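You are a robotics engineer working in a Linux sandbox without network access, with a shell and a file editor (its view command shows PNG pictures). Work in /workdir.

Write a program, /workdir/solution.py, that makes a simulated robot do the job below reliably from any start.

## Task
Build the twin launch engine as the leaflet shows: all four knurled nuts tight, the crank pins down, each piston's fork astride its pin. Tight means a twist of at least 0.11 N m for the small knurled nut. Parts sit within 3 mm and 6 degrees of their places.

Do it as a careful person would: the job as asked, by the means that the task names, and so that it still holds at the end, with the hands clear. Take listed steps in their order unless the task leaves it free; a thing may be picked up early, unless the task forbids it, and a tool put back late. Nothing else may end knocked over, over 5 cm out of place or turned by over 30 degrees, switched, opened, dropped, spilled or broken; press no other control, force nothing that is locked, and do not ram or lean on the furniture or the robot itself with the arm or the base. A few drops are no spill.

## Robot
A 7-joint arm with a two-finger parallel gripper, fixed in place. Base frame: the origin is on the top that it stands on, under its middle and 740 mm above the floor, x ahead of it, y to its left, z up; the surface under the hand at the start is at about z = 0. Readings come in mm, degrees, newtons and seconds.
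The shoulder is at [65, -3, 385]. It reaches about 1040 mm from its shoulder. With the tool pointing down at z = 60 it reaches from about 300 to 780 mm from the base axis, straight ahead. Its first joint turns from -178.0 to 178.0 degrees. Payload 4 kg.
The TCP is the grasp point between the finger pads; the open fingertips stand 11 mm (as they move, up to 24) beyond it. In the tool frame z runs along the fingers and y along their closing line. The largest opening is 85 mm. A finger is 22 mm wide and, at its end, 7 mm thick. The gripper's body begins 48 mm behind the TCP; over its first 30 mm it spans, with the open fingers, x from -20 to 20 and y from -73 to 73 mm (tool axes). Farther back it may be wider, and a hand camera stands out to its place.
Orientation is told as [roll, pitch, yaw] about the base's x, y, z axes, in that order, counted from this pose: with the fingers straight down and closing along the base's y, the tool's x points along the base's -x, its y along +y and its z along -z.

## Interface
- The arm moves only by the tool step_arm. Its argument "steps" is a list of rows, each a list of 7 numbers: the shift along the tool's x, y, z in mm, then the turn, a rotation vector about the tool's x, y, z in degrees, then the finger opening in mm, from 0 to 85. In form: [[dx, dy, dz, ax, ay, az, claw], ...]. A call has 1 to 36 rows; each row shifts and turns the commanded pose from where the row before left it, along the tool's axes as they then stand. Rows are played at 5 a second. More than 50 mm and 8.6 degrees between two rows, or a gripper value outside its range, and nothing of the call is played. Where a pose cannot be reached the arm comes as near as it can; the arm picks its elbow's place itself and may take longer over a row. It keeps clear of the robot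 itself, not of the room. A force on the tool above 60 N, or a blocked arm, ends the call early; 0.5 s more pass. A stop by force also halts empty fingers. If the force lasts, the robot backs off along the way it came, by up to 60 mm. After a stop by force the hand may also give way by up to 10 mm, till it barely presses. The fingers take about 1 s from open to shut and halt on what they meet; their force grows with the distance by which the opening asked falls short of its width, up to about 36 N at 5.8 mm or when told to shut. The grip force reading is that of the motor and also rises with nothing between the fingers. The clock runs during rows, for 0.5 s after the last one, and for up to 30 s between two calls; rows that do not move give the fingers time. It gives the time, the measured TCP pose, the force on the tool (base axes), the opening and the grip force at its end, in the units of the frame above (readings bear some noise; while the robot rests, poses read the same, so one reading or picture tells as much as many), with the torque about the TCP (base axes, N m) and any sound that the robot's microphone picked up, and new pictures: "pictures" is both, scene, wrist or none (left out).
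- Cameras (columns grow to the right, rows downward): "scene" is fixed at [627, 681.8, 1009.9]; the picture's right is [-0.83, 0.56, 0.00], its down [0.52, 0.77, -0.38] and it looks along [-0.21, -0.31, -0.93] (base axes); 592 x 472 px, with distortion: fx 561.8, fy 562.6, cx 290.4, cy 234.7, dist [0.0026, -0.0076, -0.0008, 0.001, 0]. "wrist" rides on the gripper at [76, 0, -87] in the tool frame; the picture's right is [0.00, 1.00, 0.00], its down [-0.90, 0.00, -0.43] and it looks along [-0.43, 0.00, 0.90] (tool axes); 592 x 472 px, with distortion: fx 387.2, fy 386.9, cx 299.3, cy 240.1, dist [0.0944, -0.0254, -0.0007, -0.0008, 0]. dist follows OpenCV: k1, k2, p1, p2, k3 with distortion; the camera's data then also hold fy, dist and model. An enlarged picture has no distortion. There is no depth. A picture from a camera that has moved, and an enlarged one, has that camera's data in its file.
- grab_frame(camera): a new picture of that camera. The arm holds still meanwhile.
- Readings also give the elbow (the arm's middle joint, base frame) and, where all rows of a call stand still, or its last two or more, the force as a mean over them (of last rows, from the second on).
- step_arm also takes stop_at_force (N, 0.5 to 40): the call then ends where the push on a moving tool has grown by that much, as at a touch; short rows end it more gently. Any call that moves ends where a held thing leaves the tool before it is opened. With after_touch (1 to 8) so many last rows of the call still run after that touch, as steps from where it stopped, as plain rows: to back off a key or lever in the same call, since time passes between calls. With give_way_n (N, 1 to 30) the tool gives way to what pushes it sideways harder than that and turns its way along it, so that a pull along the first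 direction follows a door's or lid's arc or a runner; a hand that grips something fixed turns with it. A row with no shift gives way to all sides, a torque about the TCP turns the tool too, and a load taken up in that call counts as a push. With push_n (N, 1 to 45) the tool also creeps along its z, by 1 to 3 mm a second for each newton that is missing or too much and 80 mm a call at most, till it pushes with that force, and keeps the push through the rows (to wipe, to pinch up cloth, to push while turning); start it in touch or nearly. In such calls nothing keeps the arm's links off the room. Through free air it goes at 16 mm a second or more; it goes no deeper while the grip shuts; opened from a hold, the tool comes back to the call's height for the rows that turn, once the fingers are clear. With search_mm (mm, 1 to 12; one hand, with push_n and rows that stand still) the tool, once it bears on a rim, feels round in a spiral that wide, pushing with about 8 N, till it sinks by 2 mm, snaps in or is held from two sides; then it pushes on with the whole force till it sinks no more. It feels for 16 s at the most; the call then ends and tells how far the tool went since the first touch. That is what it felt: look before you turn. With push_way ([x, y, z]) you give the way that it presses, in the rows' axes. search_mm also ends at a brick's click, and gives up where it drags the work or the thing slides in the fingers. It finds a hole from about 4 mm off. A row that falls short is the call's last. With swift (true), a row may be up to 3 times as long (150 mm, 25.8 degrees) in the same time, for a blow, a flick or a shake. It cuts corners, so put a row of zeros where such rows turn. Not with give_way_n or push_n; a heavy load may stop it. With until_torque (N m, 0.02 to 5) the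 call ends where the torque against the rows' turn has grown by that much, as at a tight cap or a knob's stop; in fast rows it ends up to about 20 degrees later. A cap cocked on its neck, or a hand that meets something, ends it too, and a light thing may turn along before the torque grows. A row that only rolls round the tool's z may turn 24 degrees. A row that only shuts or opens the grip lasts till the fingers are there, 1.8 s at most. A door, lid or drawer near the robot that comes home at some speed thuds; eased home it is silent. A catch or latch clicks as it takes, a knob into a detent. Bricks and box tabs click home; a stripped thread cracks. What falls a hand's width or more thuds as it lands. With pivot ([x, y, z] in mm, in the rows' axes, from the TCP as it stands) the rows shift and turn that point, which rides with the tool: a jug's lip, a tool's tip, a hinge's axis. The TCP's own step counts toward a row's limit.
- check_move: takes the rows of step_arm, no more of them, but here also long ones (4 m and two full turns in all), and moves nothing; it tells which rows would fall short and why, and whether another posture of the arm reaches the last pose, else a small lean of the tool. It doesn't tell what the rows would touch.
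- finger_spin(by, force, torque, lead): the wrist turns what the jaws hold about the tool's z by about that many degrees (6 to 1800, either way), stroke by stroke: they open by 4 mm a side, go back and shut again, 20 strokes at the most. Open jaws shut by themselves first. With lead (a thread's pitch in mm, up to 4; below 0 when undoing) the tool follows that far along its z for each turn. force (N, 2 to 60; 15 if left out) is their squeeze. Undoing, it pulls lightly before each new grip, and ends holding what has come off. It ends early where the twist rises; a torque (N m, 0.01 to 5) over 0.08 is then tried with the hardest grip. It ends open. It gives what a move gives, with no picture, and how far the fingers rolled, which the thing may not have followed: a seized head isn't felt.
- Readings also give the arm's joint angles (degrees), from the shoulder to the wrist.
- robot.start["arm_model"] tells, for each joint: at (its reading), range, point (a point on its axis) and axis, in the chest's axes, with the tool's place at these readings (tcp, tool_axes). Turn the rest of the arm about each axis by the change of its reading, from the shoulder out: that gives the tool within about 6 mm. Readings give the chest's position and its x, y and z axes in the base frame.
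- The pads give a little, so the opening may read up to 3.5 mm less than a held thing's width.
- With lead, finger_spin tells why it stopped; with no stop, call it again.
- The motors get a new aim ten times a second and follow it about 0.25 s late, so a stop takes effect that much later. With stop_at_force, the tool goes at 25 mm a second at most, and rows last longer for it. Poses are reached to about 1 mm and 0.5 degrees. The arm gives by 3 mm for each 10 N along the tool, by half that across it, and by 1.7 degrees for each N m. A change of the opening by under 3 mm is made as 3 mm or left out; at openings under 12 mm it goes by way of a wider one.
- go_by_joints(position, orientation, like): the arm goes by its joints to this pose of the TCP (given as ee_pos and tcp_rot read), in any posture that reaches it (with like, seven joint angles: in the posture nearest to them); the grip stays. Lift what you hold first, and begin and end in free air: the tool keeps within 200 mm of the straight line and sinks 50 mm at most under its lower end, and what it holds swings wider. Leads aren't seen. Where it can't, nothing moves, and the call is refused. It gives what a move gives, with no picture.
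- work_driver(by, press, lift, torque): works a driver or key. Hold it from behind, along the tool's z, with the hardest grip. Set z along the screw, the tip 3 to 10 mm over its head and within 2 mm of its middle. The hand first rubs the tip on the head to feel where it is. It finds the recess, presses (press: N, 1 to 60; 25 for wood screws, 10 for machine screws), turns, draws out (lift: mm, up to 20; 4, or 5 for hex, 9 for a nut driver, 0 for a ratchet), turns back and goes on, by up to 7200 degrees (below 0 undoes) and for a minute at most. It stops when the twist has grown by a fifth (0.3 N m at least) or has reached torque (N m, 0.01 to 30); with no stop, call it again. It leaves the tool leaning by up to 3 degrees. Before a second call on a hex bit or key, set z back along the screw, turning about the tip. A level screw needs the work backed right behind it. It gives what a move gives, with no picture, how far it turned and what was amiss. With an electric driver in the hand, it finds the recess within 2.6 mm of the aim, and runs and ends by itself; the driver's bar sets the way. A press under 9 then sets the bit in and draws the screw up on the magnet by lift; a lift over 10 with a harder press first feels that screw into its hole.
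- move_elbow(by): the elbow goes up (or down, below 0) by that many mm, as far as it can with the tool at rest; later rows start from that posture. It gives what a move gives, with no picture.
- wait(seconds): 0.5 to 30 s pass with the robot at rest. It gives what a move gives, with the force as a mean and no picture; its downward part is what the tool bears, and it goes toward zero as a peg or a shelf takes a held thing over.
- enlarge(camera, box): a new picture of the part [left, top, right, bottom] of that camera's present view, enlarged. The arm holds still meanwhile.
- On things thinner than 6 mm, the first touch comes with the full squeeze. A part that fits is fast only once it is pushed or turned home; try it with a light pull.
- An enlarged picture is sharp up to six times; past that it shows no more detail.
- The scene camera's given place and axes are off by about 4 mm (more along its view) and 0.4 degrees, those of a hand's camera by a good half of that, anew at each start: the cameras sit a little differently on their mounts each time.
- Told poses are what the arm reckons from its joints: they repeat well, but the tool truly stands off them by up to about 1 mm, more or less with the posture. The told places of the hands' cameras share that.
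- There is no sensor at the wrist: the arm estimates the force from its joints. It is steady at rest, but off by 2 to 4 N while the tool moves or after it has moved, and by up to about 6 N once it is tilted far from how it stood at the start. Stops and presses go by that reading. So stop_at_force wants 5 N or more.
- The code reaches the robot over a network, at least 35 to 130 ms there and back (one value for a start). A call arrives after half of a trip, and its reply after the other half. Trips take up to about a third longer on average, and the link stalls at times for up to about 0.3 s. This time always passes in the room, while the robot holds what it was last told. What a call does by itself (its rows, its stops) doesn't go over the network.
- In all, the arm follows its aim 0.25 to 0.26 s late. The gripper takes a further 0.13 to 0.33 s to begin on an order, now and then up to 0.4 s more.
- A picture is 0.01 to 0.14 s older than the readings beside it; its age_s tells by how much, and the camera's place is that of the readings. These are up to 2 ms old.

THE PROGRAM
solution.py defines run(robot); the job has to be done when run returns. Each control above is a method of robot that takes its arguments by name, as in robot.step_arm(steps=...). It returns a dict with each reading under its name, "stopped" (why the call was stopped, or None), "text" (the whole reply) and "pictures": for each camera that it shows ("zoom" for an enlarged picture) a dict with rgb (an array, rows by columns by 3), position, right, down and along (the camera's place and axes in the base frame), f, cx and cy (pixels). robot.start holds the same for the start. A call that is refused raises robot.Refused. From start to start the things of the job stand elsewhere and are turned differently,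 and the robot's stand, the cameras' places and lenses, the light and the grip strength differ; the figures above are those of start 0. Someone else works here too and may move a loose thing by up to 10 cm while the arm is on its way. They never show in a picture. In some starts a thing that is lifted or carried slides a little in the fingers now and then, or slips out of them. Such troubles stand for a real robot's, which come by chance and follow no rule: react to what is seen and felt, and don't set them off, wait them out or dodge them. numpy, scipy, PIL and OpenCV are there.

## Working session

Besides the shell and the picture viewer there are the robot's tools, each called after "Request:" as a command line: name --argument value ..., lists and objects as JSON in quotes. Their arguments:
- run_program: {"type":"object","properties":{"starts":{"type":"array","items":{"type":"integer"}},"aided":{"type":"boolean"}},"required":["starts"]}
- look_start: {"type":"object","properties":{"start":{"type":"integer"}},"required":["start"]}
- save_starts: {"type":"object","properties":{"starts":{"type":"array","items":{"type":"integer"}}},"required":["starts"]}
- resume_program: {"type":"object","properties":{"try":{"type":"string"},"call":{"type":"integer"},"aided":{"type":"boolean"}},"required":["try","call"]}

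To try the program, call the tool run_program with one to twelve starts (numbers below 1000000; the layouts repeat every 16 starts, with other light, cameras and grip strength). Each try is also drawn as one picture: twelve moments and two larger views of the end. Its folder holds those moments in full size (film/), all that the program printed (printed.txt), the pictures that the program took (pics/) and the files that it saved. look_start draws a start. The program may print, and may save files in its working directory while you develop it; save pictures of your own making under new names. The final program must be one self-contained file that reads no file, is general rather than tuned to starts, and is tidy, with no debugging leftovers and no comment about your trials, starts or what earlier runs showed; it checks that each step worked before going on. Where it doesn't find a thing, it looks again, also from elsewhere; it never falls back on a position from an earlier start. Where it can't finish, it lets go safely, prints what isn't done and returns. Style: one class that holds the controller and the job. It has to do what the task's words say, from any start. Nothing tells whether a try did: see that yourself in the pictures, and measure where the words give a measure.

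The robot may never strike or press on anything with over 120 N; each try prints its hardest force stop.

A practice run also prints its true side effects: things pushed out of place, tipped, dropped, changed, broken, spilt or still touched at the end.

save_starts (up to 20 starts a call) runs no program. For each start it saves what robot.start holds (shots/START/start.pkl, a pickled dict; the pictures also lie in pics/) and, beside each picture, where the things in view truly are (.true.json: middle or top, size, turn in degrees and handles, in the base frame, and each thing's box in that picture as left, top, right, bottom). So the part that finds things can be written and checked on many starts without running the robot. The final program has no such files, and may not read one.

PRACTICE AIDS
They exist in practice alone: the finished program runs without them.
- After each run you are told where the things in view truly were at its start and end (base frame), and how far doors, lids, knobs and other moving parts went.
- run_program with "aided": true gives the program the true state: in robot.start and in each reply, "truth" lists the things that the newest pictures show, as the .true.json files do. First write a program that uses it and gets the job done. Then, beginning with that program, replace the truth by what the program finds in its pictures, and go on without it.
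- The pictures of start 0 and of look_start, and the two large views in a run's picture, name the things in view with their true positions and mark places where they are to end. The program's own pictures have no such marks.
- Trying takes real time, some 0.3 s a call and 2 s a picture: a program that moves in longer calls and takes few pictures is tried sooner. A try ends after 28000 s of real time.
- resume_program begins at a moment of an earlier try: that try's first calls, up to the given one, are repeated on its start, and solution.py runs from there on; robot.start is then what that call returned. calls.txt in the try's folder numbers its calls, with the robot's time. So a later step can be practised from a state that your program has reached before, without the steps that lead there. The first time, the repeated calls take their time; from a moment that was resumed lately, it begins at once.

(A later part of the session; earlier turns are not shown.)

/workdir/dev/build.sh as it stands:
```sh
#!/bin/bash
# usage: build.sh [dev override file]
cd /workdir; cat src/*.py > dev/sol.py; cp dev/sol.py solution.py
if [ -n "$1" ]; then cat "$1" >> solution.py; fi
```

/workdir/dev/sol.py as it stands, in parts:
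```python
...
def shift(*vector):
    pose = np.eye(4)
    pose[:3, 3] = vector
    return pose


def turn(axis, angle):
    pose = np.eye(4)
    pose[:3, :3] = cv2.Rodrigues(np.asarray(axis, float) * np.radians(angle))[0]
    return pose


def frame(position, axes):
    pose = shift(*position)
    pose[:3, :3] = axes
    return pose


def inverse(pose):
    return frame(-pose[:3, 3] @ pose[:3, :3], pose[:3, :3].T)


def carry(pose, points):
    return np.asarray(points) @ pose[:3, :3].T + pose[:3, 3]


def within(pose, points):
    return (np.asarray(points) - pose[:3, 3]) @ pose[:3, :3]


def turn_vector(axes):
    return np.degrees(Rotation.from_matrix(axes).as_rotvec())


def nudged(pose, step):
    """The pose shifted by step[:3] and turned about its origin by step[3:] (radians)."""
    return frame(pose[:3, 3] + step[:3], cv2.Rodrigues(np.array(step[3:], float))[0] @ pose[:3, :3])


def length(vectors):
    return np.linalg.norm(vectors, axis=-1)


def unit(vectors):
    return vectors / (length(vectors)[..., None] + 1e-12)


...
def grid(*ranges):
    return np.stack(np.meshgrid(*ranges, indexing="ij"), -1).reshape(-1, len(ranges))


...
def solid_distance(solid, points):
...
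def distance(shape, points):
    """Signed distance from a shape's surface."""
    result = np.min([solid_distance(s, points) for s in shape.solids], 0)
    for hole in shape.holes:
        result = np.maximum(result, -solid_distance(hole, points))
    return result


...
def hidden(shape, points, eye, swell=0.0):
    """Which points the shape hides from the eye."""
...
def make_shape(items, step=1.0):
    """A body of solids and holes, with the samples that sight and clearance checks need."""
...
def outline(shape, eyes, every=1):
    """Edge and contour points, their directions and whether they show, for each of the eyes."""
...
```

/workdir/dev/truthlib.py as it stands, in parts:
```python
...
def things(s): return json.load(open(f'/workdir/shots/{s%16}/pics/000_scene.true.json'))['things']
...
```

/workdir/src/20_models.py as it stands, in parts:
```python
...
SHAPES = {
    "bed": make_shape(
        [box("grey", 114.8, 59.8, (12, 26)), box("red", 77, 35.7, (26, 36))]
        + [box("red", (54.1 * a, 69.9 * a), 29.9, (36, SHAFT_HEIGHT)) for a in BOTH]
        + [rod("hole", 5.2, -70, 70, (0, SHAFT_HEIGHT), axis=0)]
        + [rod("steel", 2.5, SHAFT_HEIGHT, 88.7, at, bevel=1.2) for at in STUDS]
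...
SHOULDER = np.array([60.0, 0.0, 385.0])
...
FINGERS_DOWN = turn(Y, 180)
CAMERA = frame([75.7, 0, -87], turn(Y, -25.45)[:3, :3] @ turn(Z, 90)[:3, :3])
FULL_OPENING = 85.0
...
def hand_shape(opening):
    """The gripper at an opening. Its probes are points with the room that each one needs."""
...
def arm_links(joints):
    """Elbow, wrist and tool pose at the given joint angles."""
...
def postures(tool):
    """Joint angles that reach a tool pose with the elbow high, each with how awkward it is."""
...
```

View /workdir/pics/m.png

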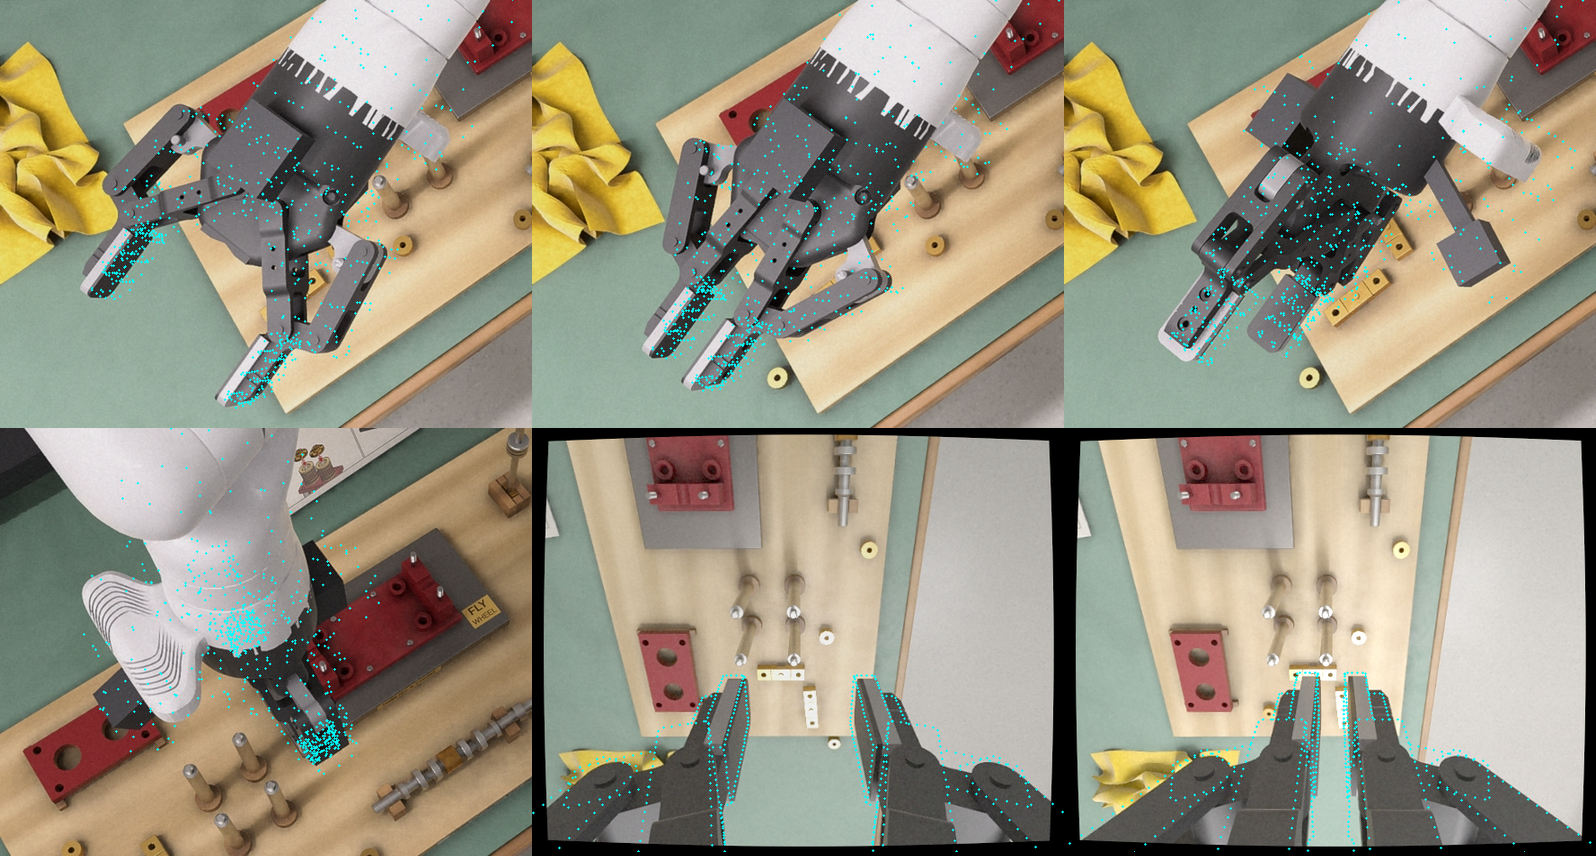

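```bash
cd /workdir; sed -i '/for _ in ()\]/d' src/20_models.py; cat > src/30_sight.py <<'EOF'

# ---------------------------------------------------------------- pictures

def make_view(picture, mount=np.eye(4)):
    """A picture with its camera's pose and the edge data that the fits use."""
    left, _, right = np.linalg.svd(np.array([picture["right"], picture["down"], picture["along"]]).T)
    told = frame(picture["position"], left @ right)
    view = Record(rgb=picture["rgb"], told=told, pose=told @ mount, f=picture["f"], blockers=[],
                  centre=np.array([picture["cx"], picture["cy"]]), size=np.array(picture["rgb"].shape[1::-1]))
    smooth = cv2.GaussianBlur(np.sqrt(view.rgb.astype(np.float32) + 8), (0, 0), 0.9)
    gx, gy = cv2.Sobel(smooth, -1, 1, 0, scale=1 / 8), cv2.Sobel(smooth, -1, 0, 1, scale=1 / 8)
    view.tensor = np.dstack([(gx * gx - gy * gy).sum(2), 2 * (gx * gy).sum(2)])
    view.noise = max(0.04, float(np.sqrt(np.median((gx * gx + gy * gy).sum(2)))))
    view.gaps = view.tints = None
    return view


def project(view, points):
    local = within(view.pose, points)
    return local[..., :2] / np.maximum(local[..., 2:], 1.0) * view.f + view.centre


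def inside(view, pixels, border=3):
    return ((pixels > border) & (pixels < view.size - 1 - border)).all(-1)


def pixels_per_mm(view, point):
    return view.f / length(point - view.pose[:3, 3])


def on_level(view, pixels, height):
    """Where the rays through pixels meet a level plane."""
    ways = np.insert((np.asarray(pixels) - view.centre) / view.f, 2, 1, -1) @ view.pose[:3, :3].T
    return view.pose[:3, 3] + ways * (height - view.pose[2, 3]) / np.minimum(ways[..., 2:], -0.05)


def edge_gaps(view):
    """For eight edge directions, each pixel's distance from the nearest such edge."""
    if view.gaps is None:
        strength = np.sqrt(length(view.tensor)) / view.noise
        normal = np.arctan2(view.tensor[..., 1], view.tensor[..., 0]) / 2
        dx, dy = [(50 * strength * f(normal)).astype(np.int16) for f in (np.cos, np.sin)]
        edges = cv2.Canny(dx, dy, 140, 230, L2gradient=True) > 0
        bins = [edges & (np.cos(2 * (normal - k * np.pi / 8)) > 0.65) for k in range(8)]
        view.gaps = np.stack([np.minimum(4 * cv2.distanceTransform(np.uint8(~b), cv2.DIST_L2, 3), 255)
                              for b in bins]).astype(np.uint8)
    return view.gaps


def blocked(view, points, blockers, swell=0.0):
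    """Which points are hidden from the camera by the given things or the view's own blockers."""
    result = np.zeros(len(points), bool)
    eye = view.pose[:3, 3]
    for thing, extra in [(t, swell) for t in blockers] + [(t, swell + 1) for t in view.blockers]:
        result |= hidden(thing.shape, within(thing.pose, points), within(thing.pose, eye), extra)
    return result


def seen_edges(view, shape, pose, blockers):
    """The points and directions, in the shape's frame, of the edges that this view can show."""
    every = max(1, int(2 / (shape.step * pixels_per_mm(view, carry(pose, shape.middle)))))
    points, ways, shows = outline(shape, within(pose, view.pose[:3, 3]), every)
    shows = shows[0] & inside(view, project(view, carry(pose, points[0])))
    points, ways = points[0][shows], ways[shows]
    clear = ~blocked(view, carry(pose, points), blockers)
    return points[clear], ways[clear], shape.step * (every | 1)


def match_edges(view, points, ways, reach):
    """Looks across each model edge for the picture's edge, up to about reach mm away.

    Gives the offsets in mm, how well each one matched, and the way in space that each measures.
    """
    local = within(view.pose, points)
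    scale = view.f / np.maximum(local[:, 2], 1.0)
    pixels = project(view, points)
    along = (project(view, points + 0.1 * ways) - pixels) * 10
    normal = unit(along)[:, ::-1] * (-1, 1)
    reach = max(reach * np.median(scale), 1.0)
    steps = np.arange(-int(2 * reach) - 2, int(2 * reach) + 3)
    at = (pixels[:, None] + steps[:, None] * normal[:, None]).astype(np.float32)
    tensor = cv2.remap(view.tensor, at[..., 0], at[..., 1], cv2.INTER_LINEAR)
    nx, ny = normal[:, :1], normal[:, 1:]
    edge = np.sqrt(np.maximum(tensor[..., 0] * (nx * nx - ny * ny) + tensor[..., 1] * 2 * nx * ny, 0))
    before, here, after = edge[:, :-2], edge[:, 1:-1], edge[:, 2:]
    offset = steps[1:-1] + np.clip((before - after) / np.minimum(2 * (before - 2 * here + after), -1e-9), -0.5, 0.5)
    strength = here ** 2 / (here ** 2 + (3 * view.noise) ** 2) * ((here >= before) & (here > after))
    best = np.arange(len(points)), np.argmax(strength * np.exp(-0.5 * (offset / reach) ** 2), 1)
    match = strength[best] / (1 + (offset[best] / (0.8 * reach)) ** 2) ** 2
    across = np.c_[normal, -(normal * local[:, :2]).sum(1) / np.maximum(local[:, 2], 1.0)] @ view.pose[:3, :3].T
    return Record(offset=offset[best] / scale, match=match, across=across,
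                  extent=np.minimum(length(along) / scale, 1), variance=0.06 + (0.7 / scale) ** 2)


def leeway(position, tilt, axes=np.eye(3)):
    """A prior for fit(): how far (mm, degrees) a pose may stray along and about the given axes."""
    spreads = np.r_[np.broadcast_to(position, 3), np.radians(np.broadcast_to(tilt, 3))]
    both = np.kron(np.eye(2), axes)
    return both @ np.diag(spreads ** -2.0) @ both.T


FREE, LEVEL = leeway(10, 30), leeway(10, (0.02, 0.02, 30))
COARSE, FINE = (3, 2, 1.5, 1, 0.7, 0.5, 0.35, 0.3), (1, 0.7, 0.5, 0.35, 0.25, 0.2)


def fit(views, shape, start, blockers=(), prior=FREE, reaches=FINE):
    """Moves a shape till its edges lie on the pictures' edges."""
    pose, seen, score, extent, normal = start, [], 0.0, 0.0, prior
    for number, reach in enumerate(reaches):
        if number % 3 == 0:
            seen = [(view, *seen_edges(view, shape, pose, blockers)) for view in views]
        strayed = np.r_[pose[:3, 3] - start[:3, 3], np.radians(turn_vector(pose[:3, :3] @ start[:3, :3].T))]
        normal, pull, score, extent = prior.copy(), -prior @ strayed, 0.0, 0.0
        for view, points, ways, spacing in seen:
            if len(points):
                points = carry(pose, points)
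                found = match_edges(view, points, ways @ pose[:3, :3].T, reach)
                rows = np.c_[found.across, np.cross(points - pose[:3, 3], found.across)]
                weight = spacing * found.extent * found.match / found.variance
                normal += rows.T @ (rows * weight[:, None])
                pull += rows.T @ (weight * found.offset)
                score += spacing * found.extent @ found.match
                extent += spacing * found.extent.sum()
        pose = nudged(pose, np.linalg.solve(normal, pull))
    return Record(pose=pose, score=score / (extent + 10), extent=extent, information=normal)


def calibrate(views, shape, pose):
    """Fits a level shape and the hand camera's seat on its mount to views from several sides."""
    seat, offsets = np.zeros(6), np.zeros((len(views), 3))
    stiffness = np.r_[0, 0, 1 / 0.3 ** 2, 1e9, 1e9, 0, [1 / 2.0 ** 2] * 3, [1 / 0.004 ** 2] * 3,
                      np.full(offsets.size, 1 / 0.2 ** 2)]
    for reach in (3, 3, 2, 2, 1.5, 1, 1, 0.7, 0.5, 0.4, 0.3, 0.3):
        normal = np.diag(stiffness + 1e-3)
        pull = -stiffness * np.r_[0, 0, pose[2, 3], 0, 0, 0, seat, offsets.ravel()]
        for number, view in enumerate(views):
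            view.pose = view.told @ nudged(np.eye(4), seat)
            placed = shift(*offsets[number]) @ pose
            points, ways, spacing = seen_edges(view, shape, placed, ())
            points = carry(placed, points)
            found = match_edges(view, points, ways @ pose[:3, :3].T, reach)
            local = found.across @ view.pose[:3, :3]
            rows = np.zeros((len(points), len(pull)))
            rows[:, :12] = np.c_[found.across, np.cross(points - pose[:3, 3], found.across),
                                 -local, -np.cross(within(view.pose, points), local)]
            rows[:, 12 + 3 * number:15 + 3 * number] = found.across * (reach < 1.5)
            weight = spacing * found.extent * found.match / found.variance
            normal += rows.T @ (rows * weight[:, None])
            pull += rows.T @ (weight * found.offset)
        step = np.linalg.solve(normal, pull)
        pose, seat, offsets = nudged(pose, step[:6]), seat + step[6:12], offsets + step[12:].reshape(-1, 3)
    mount = nudged(np.eye(4), seat)
    for view in views:
        view.pose = view.told @ mount
    return pose, mount


def sweep(views, shape, poses, offsets, tolerance, budget=120):
    """Rough edge score of every pose at every offset from it: an array, poses by offsets."""
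    poses = np.asarray(poses)
    total, count = np.zeros((len(poses), len(offsets))), np.zeros((len(poses), len(offsets)))
    every = max(1, (len(shape.edges) + len(shape.flanks)) // (2 * budget))
    middle = carry(poses[0], shape.middle)
    for view in views:
        gaps, scale = edge_gaps(view), pixels_per_mm(view, middle)
        worth = np.exp(-0.5 * (np.arange(256) / (4 * max(tolerance * scale, 1))) ** 2).astype(np.float32)
        moves = project(view, middle + offsets) - project(view, middle)
        points, ways, shows = outline(shape, [within(p, view.pose[:3, 3]) for p in poses], every)
        for number, pose in enumerate(poses):
            placed = carry(pose, points[number][shows[number]])
            pixels = project(view, placed)
            along = project(view, placed + ways[shows[number]] @ pose[:3, :3].T) - pixels
            bins = np.round(np.arctan2(along[:, 0], -along[:, 1]) * 8 / np.pi).astype(int) % 8
            at = np.round(pixels + moves[:, None]).astype(np.int32)
            valid = inside(view, at) * length(along).astype(np.float32) / scale
            at = np.clip(at, 0, view.size - 1)
            total[number] += (worth[gaps[bins, at[..., 1], at[..., 0]]] * valid).sum(1)
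            count[number] += valid.sum(1)
    return total / (count + 0.3 * budget)


def best_of(scores, poses, offsets, count):
    """The best offset of each of the count best poses."""
    return [shift(*offsets[scores[k].argmax()]) @ poses[k] for k in np.argsort(-scores.max(1))[:count]]


def red_patches(view, height):
    """The middles of the picture's maroon patches on a level plane, the largest first."""
    red, green, blue = np.moveaxis(cv2.blur(view.rgb, (3, 3)).astype(float), 2, 0)
    labels, count = ndimage.label(ndimage.binary_closing((red > 1.7 * green + 8) & (red > 1.5 * blue), iterations=2))
    patches = []
    for number in range(1, count + 1):
        pixels = np.argwhere(labels == number)[:, ::-1]
        middle = on_level(view, pixels.mean(0), height)
        patches.append((len(pixels) / pixels_per_mm(view, middle) ** 2, middle))
    return [middle for area, middle in sorted(patches, key=lambda patch: -patch[0]) if area > 1500]

EOF
cat > src/50_arm.py <<'EOF'

class Trouble(Exception):
    """A step did not work out."""


class EngineBuilder:
    """The controller and the job."""

    def __init__(self, robot):
        self.robot = robot
        self.take_in(robot.start)
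        self.aim = self.tool
        self.claw = FULL_OPENING
        self.mount = np.eye(4)
        self.kit = None
        self.things = [self.new_thing("stand", np.eye(4))]
        self.held = self.grasp = None

    @staticmethod
    def new_thing(kind, pose):
        return Record(kind=kind, shape=SHAPES[kind], pose=pose, fitted=False)

    # ------------------------------------------------------------ the arm

    def take_in(self, reply):
        self.reply = reply
        axes = Rotation.from_euler("xyz", reply["tcp_rot"], degrees=True).as_matrix()
        self.tool = frame(reply["ee_pos"], axes) @ FINGERS_DOWN
        self.joints = np.array(reply["joint angles"], float)
        self.opening = float(reply["opening"])

    def call(self, control, **arguments):
        self.take_in(getattr(self.robot, control)(**arguments))
        return self.reply

    def rows_to(self, start, goal, stride):
        """Rows of step_arm for a straight move, stride mm at most in each."""
        way, swing = goal[:3, 3] - start[:3, 3], turn_vector(start[:3, :3].T @ goal[:3, :3])
        count = int(max(1, np.ceil(length(way) / stride), np.ceil(length(swing) / min(8, 2 + stride / 3))))
        return [[*map(float, way / count @ (start @ turn(swing, k / count))[:3, :3]),
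                 *map(float, swing / count), float(self.claw)] for k in range(count)]

    def move(self, goal, stride=30, **options):
        """Moves the tool straight to a pose. Tells whether it got there without a stop."""
        rows = self.rows_to(self.aim, goal, stride)
        for first in range(0, len(rows), 36):
            reply = self.call("step_arm", steps=rows[first:first + 36], **options)
            if reply["stopped"] or "out of reach" in reply["text"]:
                self.aim = self.tool
                return False
        self.aim = goal
        return True

    def hand(self, tool=None):
        return Record(shape=hand_shape(round(self.opening)), pose=self.tool if tool is None else tool)

    # ------------------------------------------------------------ room to move

    def room(self, points, skip=()):
        """Each point's distance from the mat and the known things, 60 mm at most."""
        result = np.minimum(points[:, 2], 60.0)
        for thing in self.things:
            if thing is not self.held and not any(thing is other for other in skip):
                local = within(thing.pose, points)
                near = np.flatnonzero(solid_distance(thing.shape.bounds, local) < result)
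                if len(near):
                    result[near] = np.minimum(result[near], distance(thing.shape, local[near]))
        return result

    def hand_room(self, tool, opening, skip=()):
        shape = hand_shape(round(opening))
        return (self.room(carry(tool, shape.probes), skip) - shape.room).min()

    def arm_room(self, joints):
        elbow, wrist, tool = arm_links(joints)
        spine = np.vstack([np.linspace(elbow, wrist, 8), np.linspace(wrist, carry(tool, -230 * Z), 3)])
        return self.room(spine).min() - 50

    def posture(self, tool):
        """The handiest joint angles for a pose and their cost, or None."""
        for awkward, joints in postures(tool):
            if self.arm_room(joints) > 5:
                return awkward + np.abs(joints - self.joints).max() / 400, joints
        return None

    def swing_room(self, start, first, last):
        """The least room of hand, load and arm on a joint move from a tool pose."""
        error = start[:3, 3] - arm_links(first)[2][:3, 3]
        least = np.inf
        for share in np.linspace(0, 1, 4 + int(np.abs(last - first).max() / 6)):
            joints = first + share * (last - first)
            tool = shift(*error * (1 - share)) @ arm_links(joints)[2]
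            shape = self.hand().shape
            points = shape.probes[::3]
            if self.held:
                points = np.vstack([points, carry(self.grasp, self.held.shape.points[::5])])
            least = min(least, self.room(carry(tool, points)).min(), self.arm_room(joints) + 15)
        return least

    def swing(self, goal, joints):
        angles = Rotation.from_matrix((goal @ FINGERS_DOWN)[:3, :3]).as_euler("xyz", degrees=True)
        try:
            reply = self.call("go_by_joints", position=goal[:3, 3].tolist(), orientation=angles.tolist(),
                              like=joints.tolist())
        except self.robot.Refused as refusal:
            print('refused', refusal)
            return False
        self.aim = self.tool if reply["stopped"] else goal
        return not reply["stopped"]

    def raised(self, tool, height):
        """The pose lifted to a height, and drawn in as far as the arm needs for that."""
        inward = unit((SHOULDER - tool[:3, 3]) * (1, 1, 0))
        for drawn in (0, 30, 60, 100, -30):
            lifted = shift(*(drawn * inward + max(0, height - tool[2, 3]) * Z)) @ tool
            if postures(lifted):
                return lifted
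        return tool

    def travel(self, goal):
        """Takes the tool to a pose in free air: up as far as needed, across, and down."""
        for height in (0, 90, 130, 170, 210, 250, 300, 350, 420):
            up, over = self.raised(self.aim, height), self.raised(goal, height)
            landing = self.posture(over)
            rises = not np.allclose(up, self.aim)
            first = min([q for _, q in postures(up)] * rises + [self.joints] * (not rises),
                        key=lambda q: length(q - self.joints), default=self.joints)
            if landing is None or self.swing_room(up, first, landing[1]) < 14:
                continue
            if rises:
                self.move(up)
            if self.swing(over, landing[1]):
                return np.allclose(over, goal) or self.move(goal)
        return False

    # ------------------------------------------------------------ looking

    def snap(self, points=None, camera="wrist"):
        """An enlarged picture that holds the points, or the camera's whole view."""
        window = [0, 0, 592, 472]
        if points is not None:
            lens = self.robot.start["pictures"][camera]
            eye = self.tool @ CAMERA @ self.mount if camera == "wrist" else make_view(lens).pose
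            pixels = project(Record(pose=eye, f=lens["f"], centre=np.array([lens["cx"], lens["cy"]])), points)
            low, high = np.clip(pixels.min(0), 0, (591, 471)), np.clip(pixels.max(0), 0, (591, 471))
            half = np.array([296, 236]) * np.clip(((high - low + 16) / (592, 472)).max(), 1 / 6, 1)
            middle = np.clip((low + high) / 2, half, np.array([592, 472]) - half)
            window = [int(edge) for edge in (*(middle - half), *(middle + half))]
        picture = self.robot.enlarge(camera=camera, box=window)["pictures"]["zoom"]
        if camera != "wrist":
            return make_view(picture)
        view = make_view(picture, self.mount)
        view.tool = view.told @ inverse(CAMERA)
        view.blockers = [self.hand(view.tool)]
        return view

    def look_from(self, eye, target, yaws=range(0, 360, 30)):
        """Brings the hand camera to a place with the target in the clear part of its view."""
        outward = unit((eye - SHOULDER) * (1, 1, 0))
        options = []
        for lean, yaw in itertools.product((0, 15, -15, 30, 45), yaws):
            axes = turn(np.cross(outward, Z), lean) @ turn(Z, yaw) @ FINGERS_DOWN @ CAMERA
            right, down, along = within(axes, target - eye)
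            if along > 0 and abs(right) < 0.3 * along and -0.3 * along < down < 0.15 * along:
                tool = shift(*eye) @ axes @ inverse(CAMERA)
                reached = self.posture(tool)
                if reached and self.hand_room(tool, self.opening) > 20:
                    options.append((reached[0] + abs(lean) / 40 + np.hypot(right, down) / along, tool))
        return any(self.travel(tool) for _, tool in sorted(options, key=lambda option: option[0])[:3])

    # ------------------------------------------------------------ finding the kit

    def spot_kit(self, view):
        """The kit's rough pose if this picture shows it."""
        whole = make_shape(SHAPES["bed"].solids[:4] + SHAPES["board"].solids + SHAPES["rests"].solids, 3.0)
        offsets = grid(*[np.arange(-48, 49, 4)] * 2, [0])
        found = []
        for middle in red_patches(view, 40)[:3]:
            poses = [shift(*middle[:2], 0) @ turn(Z, yaw) for yaw in range(0, 360, 2)]
            for pose in best_of(sweep([view], whole, poses, offsets, 4, 250), poses, offsets, 4):
                found.append(fit([view], whole, pose, prior=leeway((20, 20, 1), (0.02, 0.02, 5)),
                                 reaches=(6, 6, 4, 3, 2, 2)))
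        best = max(found, key=lambda result: result.score, default=None)
        print('spot', [round(f.score, 2) for f in found], best and best.pose[:3, 3])
        return best.pose if best and best.score > 0.3 else None

    def find_kit(self):
        self.move(self.raised(self.aim, 400))
        pose = self.spot_kit(self.snap(camera="scene"))
        for heading in (15, 50, -20, 80, -50):
            if pose is None:
                place = turn(Z, heading)
                if self.look_from(carry(place, [420, 0, 560]), carry(place, [520, 0, 0])):
                    pose = self.spot_kit(self.snap())
        if pose is None:
            raise Trouble("the engine bed was not found")
        self.place_kit(pose)
        bed, views = self.things[1], []
        target = carry(pose, 50 * Z)
        for yaw in np.arange(45, 360, 90) + np.degrees(np.arctan2(pose[1, 0], pose[0, 0])):
            if self.look_from(target + carry(turn(Z, yaw), [-110, 0, 235]), target, [yaw]):
                views.append(self.snap(carry(pose, bed.shape.edges)))
        pose, self.mount = calibrate(views, bed.shape, pose)
        print('kit', pose[:3, 3], turn_vector(pose[:3, :3]), self.mount[:3, 3], turn_vector(self.mount[:3, :3]),
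              [round(fit([v], bed.shape, pose).score, 2) for v in views])
        self.place_kit(pose)

    def place_kit(self, pose):
        self.kit = pose
        self.things[1:] = [self.new_thing(kind, pose) for kind in ("bed", "board", "rests", "cloth")]
        self.things.append(self.new_thing("leaflet", pose @ shift(-20, 150, 0)))

    def overview(self):
        """Pictures that show every place of the work area from at least two sides."""
        views = []
        for side, stations in ((60, (-330, -110, 110, 330)), (-130, (330, 110, -110, -330))):
            for station in stations:
                target = carry(self.kit, [station, -35, 0])
                wanted = carry(self.kit, [station, side, 430])
                inward = unit((SHOULDER - wanted) * (1, 1, 0))
                if any(self.look_from(wanted + drawn * inward, target) for drawn in (0, 50, -50, 100, 160)):
                    views += [self.snap(carry(self.kit, grid([station - 115, station + 115], across, [0, 40])))
                              for across in ([-245, -15], [-35, 195])]
        return views


def run(robot):
    EngineBuilder(robot).build()
EOF
cat > dev/ex3.py <<'EOF'


def run(robot):
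    import pickle, time
    np.set_printoptions(precision=2, suppress=True, linewidth=200)
    b = EngineBuilder(robot); log = []
    snap = b.snap
    def snap2(*a, **k):
        v = snap(*a, **k); log.append((dict(rgb=v.rgb, position=v.told[:3, 3], right=v.told[:3, 0], down=v.told[:3, 1], along=v.told[:3, 2], f=v.f, cx=v.centre[0], cy=v.centre[1]), b.aim, b.tool, b.opening)); return v
    b.snap = snap2
    t = time.time()
    b.find_kit(); n0 = len(log)
    vs = b.overview(); n1 = len(log)
    print('views', n0, len(vs), time.time() - t)
    b.snap(camera='scene')
    for u in (-330, -110, 110, 330):
        for v in (-130, 90):
            b.snap(carry(b.kit, grid([u - 115, u + 115], [v - 115, v + 115], [0])), 'scene')
    b.snap(carry(b.kit, grid([-300, 250], [150, 400], [0, 250])), 'scene')
    n2 = len(log)
    if b.look_from(carry(b.kit, [-20, -50, 480]), carry(b.kit, [-20, 260, 100])): b.snap()
    n3 = len(log)
    rng = np.random.default_rng(0)
    if abs(robot.start['ee_pos'][0] - 228.4) < 1:
        T = b.kit @ shift(62, 21, 125) @ turn(Z, 180) @ FINGERS_DOWN
        b.travel(T)
        for k in range(16):
            goal = shift(*rng.normal(size=3) * (3 if k < 8 else 0.4)) @ b.aim
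            b.move(goal); e1 = b.tool[:3, 3] - goal[:3, 3]
            b.call('wait', seconds=0.5); e2 = b.tool[:3, 3] - goal[:3, 3]
            v = b.snap(carry(b.kit, grid([-77, 77], [-36, 36], [36, 66])))
            f = fit([v], SHAPES['bed'], b.kit, prior=leeway(3, 0.01))
            print('P', goal[:3, 3] - T[:3, 3], e1, e2, v.tool[:3, 3] - goal[:3, 3], f.pose[:3, 3] - b.kit[:3, 3])
    pickle.dump(dict(log=log, n=(n0, n1, n2, n3), kit=b.kit, mount=b.mount), open('survey.pkl', 'wb'))
EOF
dev/build.sh dev/ex3.py
```

```text
(no output)
```

Request:
run_program --starts '[0]'

```text
start 0: the program ran to its end; ended at 118 s after 174 calls; force stops 0; side effects: none; picture: runs/006_start0/film.png
truly, at the start (base frame, mm): bright twin crank middle [479.0, 423.0, 21.0], turned 45.0 degrees; brass bearing keep middle [592.0, 268.0, 18.0], turned -103.0 degrees; brass bearing keep middle [601.0, 404.0, 18.0], turned -122.0 degrees; maroon disc wheel middle [261.0, 356.0, 48.0], turned 127.0 degrees; turned pillar middle [628.0, 363.0, 61.0], turned -180.0 degrees; turned pillar middle [628.0, 313.0, 61.0], turned -180.0 degrees; turned pillar middle [581.0, 363.0, 61.0], turned -180.0 degrees; turned pillar middle [581.0, 313.0, 61.0], turned -180.0 degrees; maroon cylinder platform middle [687.0, 213.0, 24.0], turned -180.0 degrees; lagged cylinder middle [170.0, 339.0, 38.0], turned -140.0 degrees; fork-ended piston middle [230.0, 220.0, 87.0], turned -180.0 degrees; brass gland head middle [184.0, 173.0, 23.0], turned 175.0 degrees; lagged cylinder middle [91.0, 264.0, 38.0], turned 24.0 degrees; fork-ended piston middle [140.0, 220.0, 87.0], turned 180.0 degrees; brass gland head middle [74.0, 443.0, 23.0], turned 71.0 degrees; small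 knurled nut middle [789.0, 394.0, 18.0], turned 6.0 degrees
truly, at the end (base frame, mm): bright twin crank middle [479.0, 423.0, 21.0], turned 45.0 degrees; brass bearing keep middle [592.0, 268.0, 18.0], turned -103.0 degrees; brass bearing keep middle [601.0, 404.0, 18.0], turned -122.0 degrees; maroon disc wheel middle [261.0, 356.0, 48.0], turned 127.0 degrees; turned pillar middle [628.0, 363.0, 61.0], turned -180.0 degrees; turned pillar middle [628.0, 313.0, 61.0], turned -180.0 degrees; turned pillar middle [581.0, 363.0, 61.0], turned -180.0 degrees; turned pillar middle [581.0, 313.0, 61.0], turned -180.0 degrees; maroon cylinder platform middle [687.0, 213.0, 24.0], turned -180.0 degrees; lagged cylinder middle [170.0, 339.0, 38.0], turned -140.0 degrees; fork-ended piston middle [230.0, 220.0, 87.0], turned -180.0 degrees; brass gland head middle [184.0, 173.0, 23.0], turned 175.0 degrees; lagged cylinder middle [91.0, 264.0, 38.0], turned 24.0 degrees; fork-ended piston middle [140.0, 220.0, 87.0], turned 180.0 degrees; brass gland head middle [74.0, 443.0, 23.0], turned 71.0 degrees; small knurled nut middle [789.0, 394.0, 18.0], turned 6.0 degrees
 found no way there; nothing moved
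refused it found no way there; nothing moved
refused it found no way there; nothing moved
refused it found no way there; nothing moved
refused it found no way there; nothing moved
refused it found no way there; nothing moved
refused it found no way there; nothing moved
refused it found no way there; nothing moved
refused it found no way there; nothing moved
refused it found no way there; nothing moved
refused it found no way there; nothing moved
refused it found no way there; nothing moved
refused it found no way there; nothing moved
refused it found no way there; nothing moved
refused it found no way there; nothing moved
refused it found no way there; nothing moved
refused it found no way there; nothing moved
refused it found no way there; nothing moved
refused it found no way there; nothing moved
refused it found no way there; nothing moved
views 5 16 35.17921161651611
P [ 0.38 -0.4   1.92] [ 0.06 -0.19  0.14] [-0.04 -0.19 -0.16] [ 0.04  0.26 -0.07] [ 0.52 -0.08  0.24]
P [ 0.69 -2.    3.01] [-0.26 -0.08 -0.25] [-0.26 -0.08 -0.25] [-0.09  0.43 -0.26] [ 0.35 -0.01  0.14]
P [4.6  0.84 0.89] [ 0.53 -0.12  0.06] [ 0.33 -0.22  0.26] [0.64 0.08 0.19] [-0.63 -0.04  1.09]
P [ 0.81 -1.03  1.02] [-0.07 -0.25 -0.36] [ 0.03 -0.15 -0.36] [ 0.21  0.24 -0.36] [ 0.53 -0.1   0.28]
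P [-6.17 -1.69 -2.72] [0.   0.   0.28] [ 0.2  -0.2   0.38] [0.18 0.13 0.28] [ 0.42 -0.05  0.09]
P [-8.36 -3.32 -3.67] [-0.3   0.23 -0.07] [-0.    0.33  0.13] [ 0.57  0.87 -0.08] [ 0.59 -0.13 -0.2 ]
P [-7.13 -0.19 -4.05] [0.16 0.41 0.51] [-0.04  0.21  0.41] [0.03 0.71 0.2 ] [ 0.3  -0.02  0.08]
P [-3.03 -2.19 -3.  ] [-0.44 -0.6   0.46] [0.36 0.1  0.36] [0.35 0.72 0.26] [ 0.58 -0.1  -0.09]
P [-2.67 -2.15 -3.3 ] [0.   0.07 0.66] [0.   0.07 0.66] [-0.01  0.68  0.56] [ 0.52 -0.06 -0.02]
P [-3.04 -2.33 -3.21] [0.37 0.25 0.57] [0.37 0.25 0.57] [0.36 0.87 0.47] [ 0.54 -0.1  -0.07]
P [-3.44 -2.42 -3.27] [-0.03 -0.47  0.43] [ 0.07 -0.07  0.33] [0.25 0.55 0.32] [ 0.55 -0.06 -0.17]
P [-3.22 -2.33 -3.13] [-0.04 -0.15  0.19] [-0.04 -0.15  0.19] [0.05 0.47 0.2 ] [ 0.58 -0.1  -0.14]
P [-3.49 -2.38 -2.82] [ 0.12 -0.1  -0.12] [ 0.12 -0.1  -0.12] [ 0.31  0.52 -0.12] [ 0.5  -0.12 -0.11]
P [-2.89 -2.89 -2.21] [ 0.62 -0.3   0.37] [ 0.52 -0.3   0.27] [0.61 0.23 0.47] [ 0.47 -0.12  0.23]
P [-2.35 -2.58 -2.1 ] [-0.02 -0.61  0.16] [-0.02 -0.61  0.16] [ 0.08 -0.09  0.37] [ 0.47 -0.1   0.22]
P [-2.48 -1.99 -1.32] [-0.09  0.31  0.48] [-0.09  0.21  0.38] [0.01 0.86 0.4 ] [ 0.54 -0.09  0.15]
```

```bash
cd /workdir; ls; wc -l src/*.py dev/*.py; head -c 5000 runs/006_start0/printed.txt
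```

```text
dev
pics
runs
shots
solution.py
src
start0
   222 src/10_head.py
   150 src/20_models.py
   197 src/30_sight.py
   228 src/50_arm.py
    79 dev/base.py
    24 dev/calib1.py
    37 dev/calib2.py
    41 dev/ex1.py
    57 dev/ex2.py
    34 dev/ex3.py
   139 dev/geo.py
    13 dev/meas.py
    16 dev/mont.py
    40 dev/pfit.py
    19 dev/shapes.py
   797 dev/sol.py
    21 dev/t_hand.py
     7 dev/truthlib.py
  2121 total
spot [np.float64(0.41), np.float64(0.27), np.float64(0.3), np.float64(0.17), np.float64(0.22), np.float64(0.12), np.float64(0.13), np.float64(0.14)] [424.09 265.5    2.43]
kit [425.38 267.54  -0.09] [  0.07  -0.05 179.99] [ 0.92  1.78 -3.34] [ 0.44 -0.13 -0.11] [np.float64(0.29), np.float64(0.28), np.float64(0.36), np.float64(0.29)]
refused it found no way there; nothing moved
refused it found no way there; nothing moved
refused it found no way there; nothing moved
refused it found no way there; nothing moved
refused it found no way there; nothing moved
refused it found no way there; nothing moved
refused it found no way there; nothing moved
refused it found no way there; nothing moved
refused it found no way there; nothing moved
refused it found no way there; nothing moved
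refused it found no way there; nothing moved
refused it found no way there; nothing moved
refused it found no way there; nothing moved
refused it found no way there; nothing moved
refused it found no way there; nothing moved
refused it found no way there; nothing moved
refused it found no way there; nothing moved
refused it found no way there; nothing moved
refused it found no way there; nothing moved
refused it found no way there; nothing moved
refused it found no way there; nothing moved
refused it found no way there; nothing moved
refused it found no way there; nothing moved
refused it found no way there; nothing moved
refused it found no way there; nothing moved
refused it found no way there; nothing moved
refused it found no way there; nothing moved
refused it found no way there; nothing moved
refused it found no way there; nothing moved
refused it found no way there; nothing moved
refused it found no way there; nothing moved
refused it found no way there; nothing moved
refused it found no way there; nothing moved
refused it found no way there; nothing moved
refused it found no way there; nothing moved
refused it found no way there; nothing moved
refused it found no way there; nothing moved
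refused it found no way there; nothing moved
refused it found no way there; nothing moved
refused it found no way there; nothing moved
refused it found no way there; nothing moved
refused it found no way there; nothing moved
refused it found no way there; nothing moved
refused it found no way there; nothing moved
refused it found no way there; nothing moved
refused it found no way there; nothing moved
refused it found no way there; nothing moved
refused it found no way there; nothing moved
refused it found no way there; nothing moved
refused it found no way there; nothing moved
refused it found no way there; nothing moved
refused it found no way there; nothing moved
refused it found no way there; nothing moved
refused it found no way there; nothing moved
refused it found no way there; nothing moved
refused it found no way there; nothing moved
refused it found no way there; nothing moved
refused it found no way there; nothing moved
refused it found no way there; nothing moved
refused it found no way there; nothing moved
refused it found no way there; nothing moved
refused it found no way there; nothing moved
refused it found no way there; nothing moved
refused it found no way there; nothing moved
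refused it found no way there; nothing moved
refused it found no way there; nothing moved
refused it found no way there; nothing moved
refused it found no way there; nothing moved
refused it found no way there; nothing moved
refused it found no way there; nothing moved
refused it found no way there; nothing moved
refused it found no way there; nothing moved
refused it found no way there; nothing moved
refused it found no way there; nothing moved
refused it found no way there; nothing moved
refused it found no way there; nothing moved
refused it found no way there; nothing moved
refused it found no way there; nothing moved
refused it found no way there; nothing moved
refused it found no way there; nothing moved
refused it found no way there; nothing moved
views 5 16 35.17921161651611
P [ 0.38 -0.4   1.92] [ 0.06 -0.19  0.14] [-0.04 -0.19 -0.16] [ 0.04  0.26 -0.07] [ 0.52 -0.08  0.24]
P [ 0.69 -2.    3.01] [-0.26 -0.08 -0.25] [-0.26 -0.08 -0.25] [-0.09  0.43 -0.26] [ 0.35 -0.01  0.14]
P [4.6  0.84 0.89] [ 0.53 -0.12  0.06] [ 0.33 -0.22  0.26] [0.64 0.08 0.19] [-0.63 -0.04  1.09]
P [ 0.81 -1.03  1.02] [-0.07 -0.25 -0.36] [ 0.03 -0.15 -0.36] [ 0.21  0.24 -0.36] [ 0.53 -0.1   0.28]
P [-6.17 -1.69 -2.72] [0.   0.   0.28] [ 0.2  -0.2   0.38] [0.18 0.13 0.28] [ 0.42 -0.05  0.09]
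P [-8.36 -3.32 -3.67] [-0.3   0.23 -0.07] [-0.    0.33  0.13] [ 0.57  0.87 -0.08] [ 0.59 -0.13 -0.2 ]
P [-7.13 -0.19 -4.05] [0.16 0.41 0.51] [-0.04  0.21  0.41] [0.03 0.71 0.2 ] [ 0.3  -0.02  0.08]
P [-3.03 -2.19 -3.  ] [-0.44 -0.6   0.46] [0.36 0.1  0.36] [0.35 0.72 0.26] [ 0.58 -0.1  -0.09]
P [-2.67 -2.15 -3.3 ] [0.   0.07 0.66] [0.   0.07 0.66] [-0.01  0.68  0.56] [ 0.52 -0.06 -0.02]
P [-3.04 -2.33 -3.21] [0.37 0.25 0.57] [0.37 0.25 0.57] [0.36 0.87 0.47] [ 0.54 -0.1  -0.07]
P [-3.44 -
```

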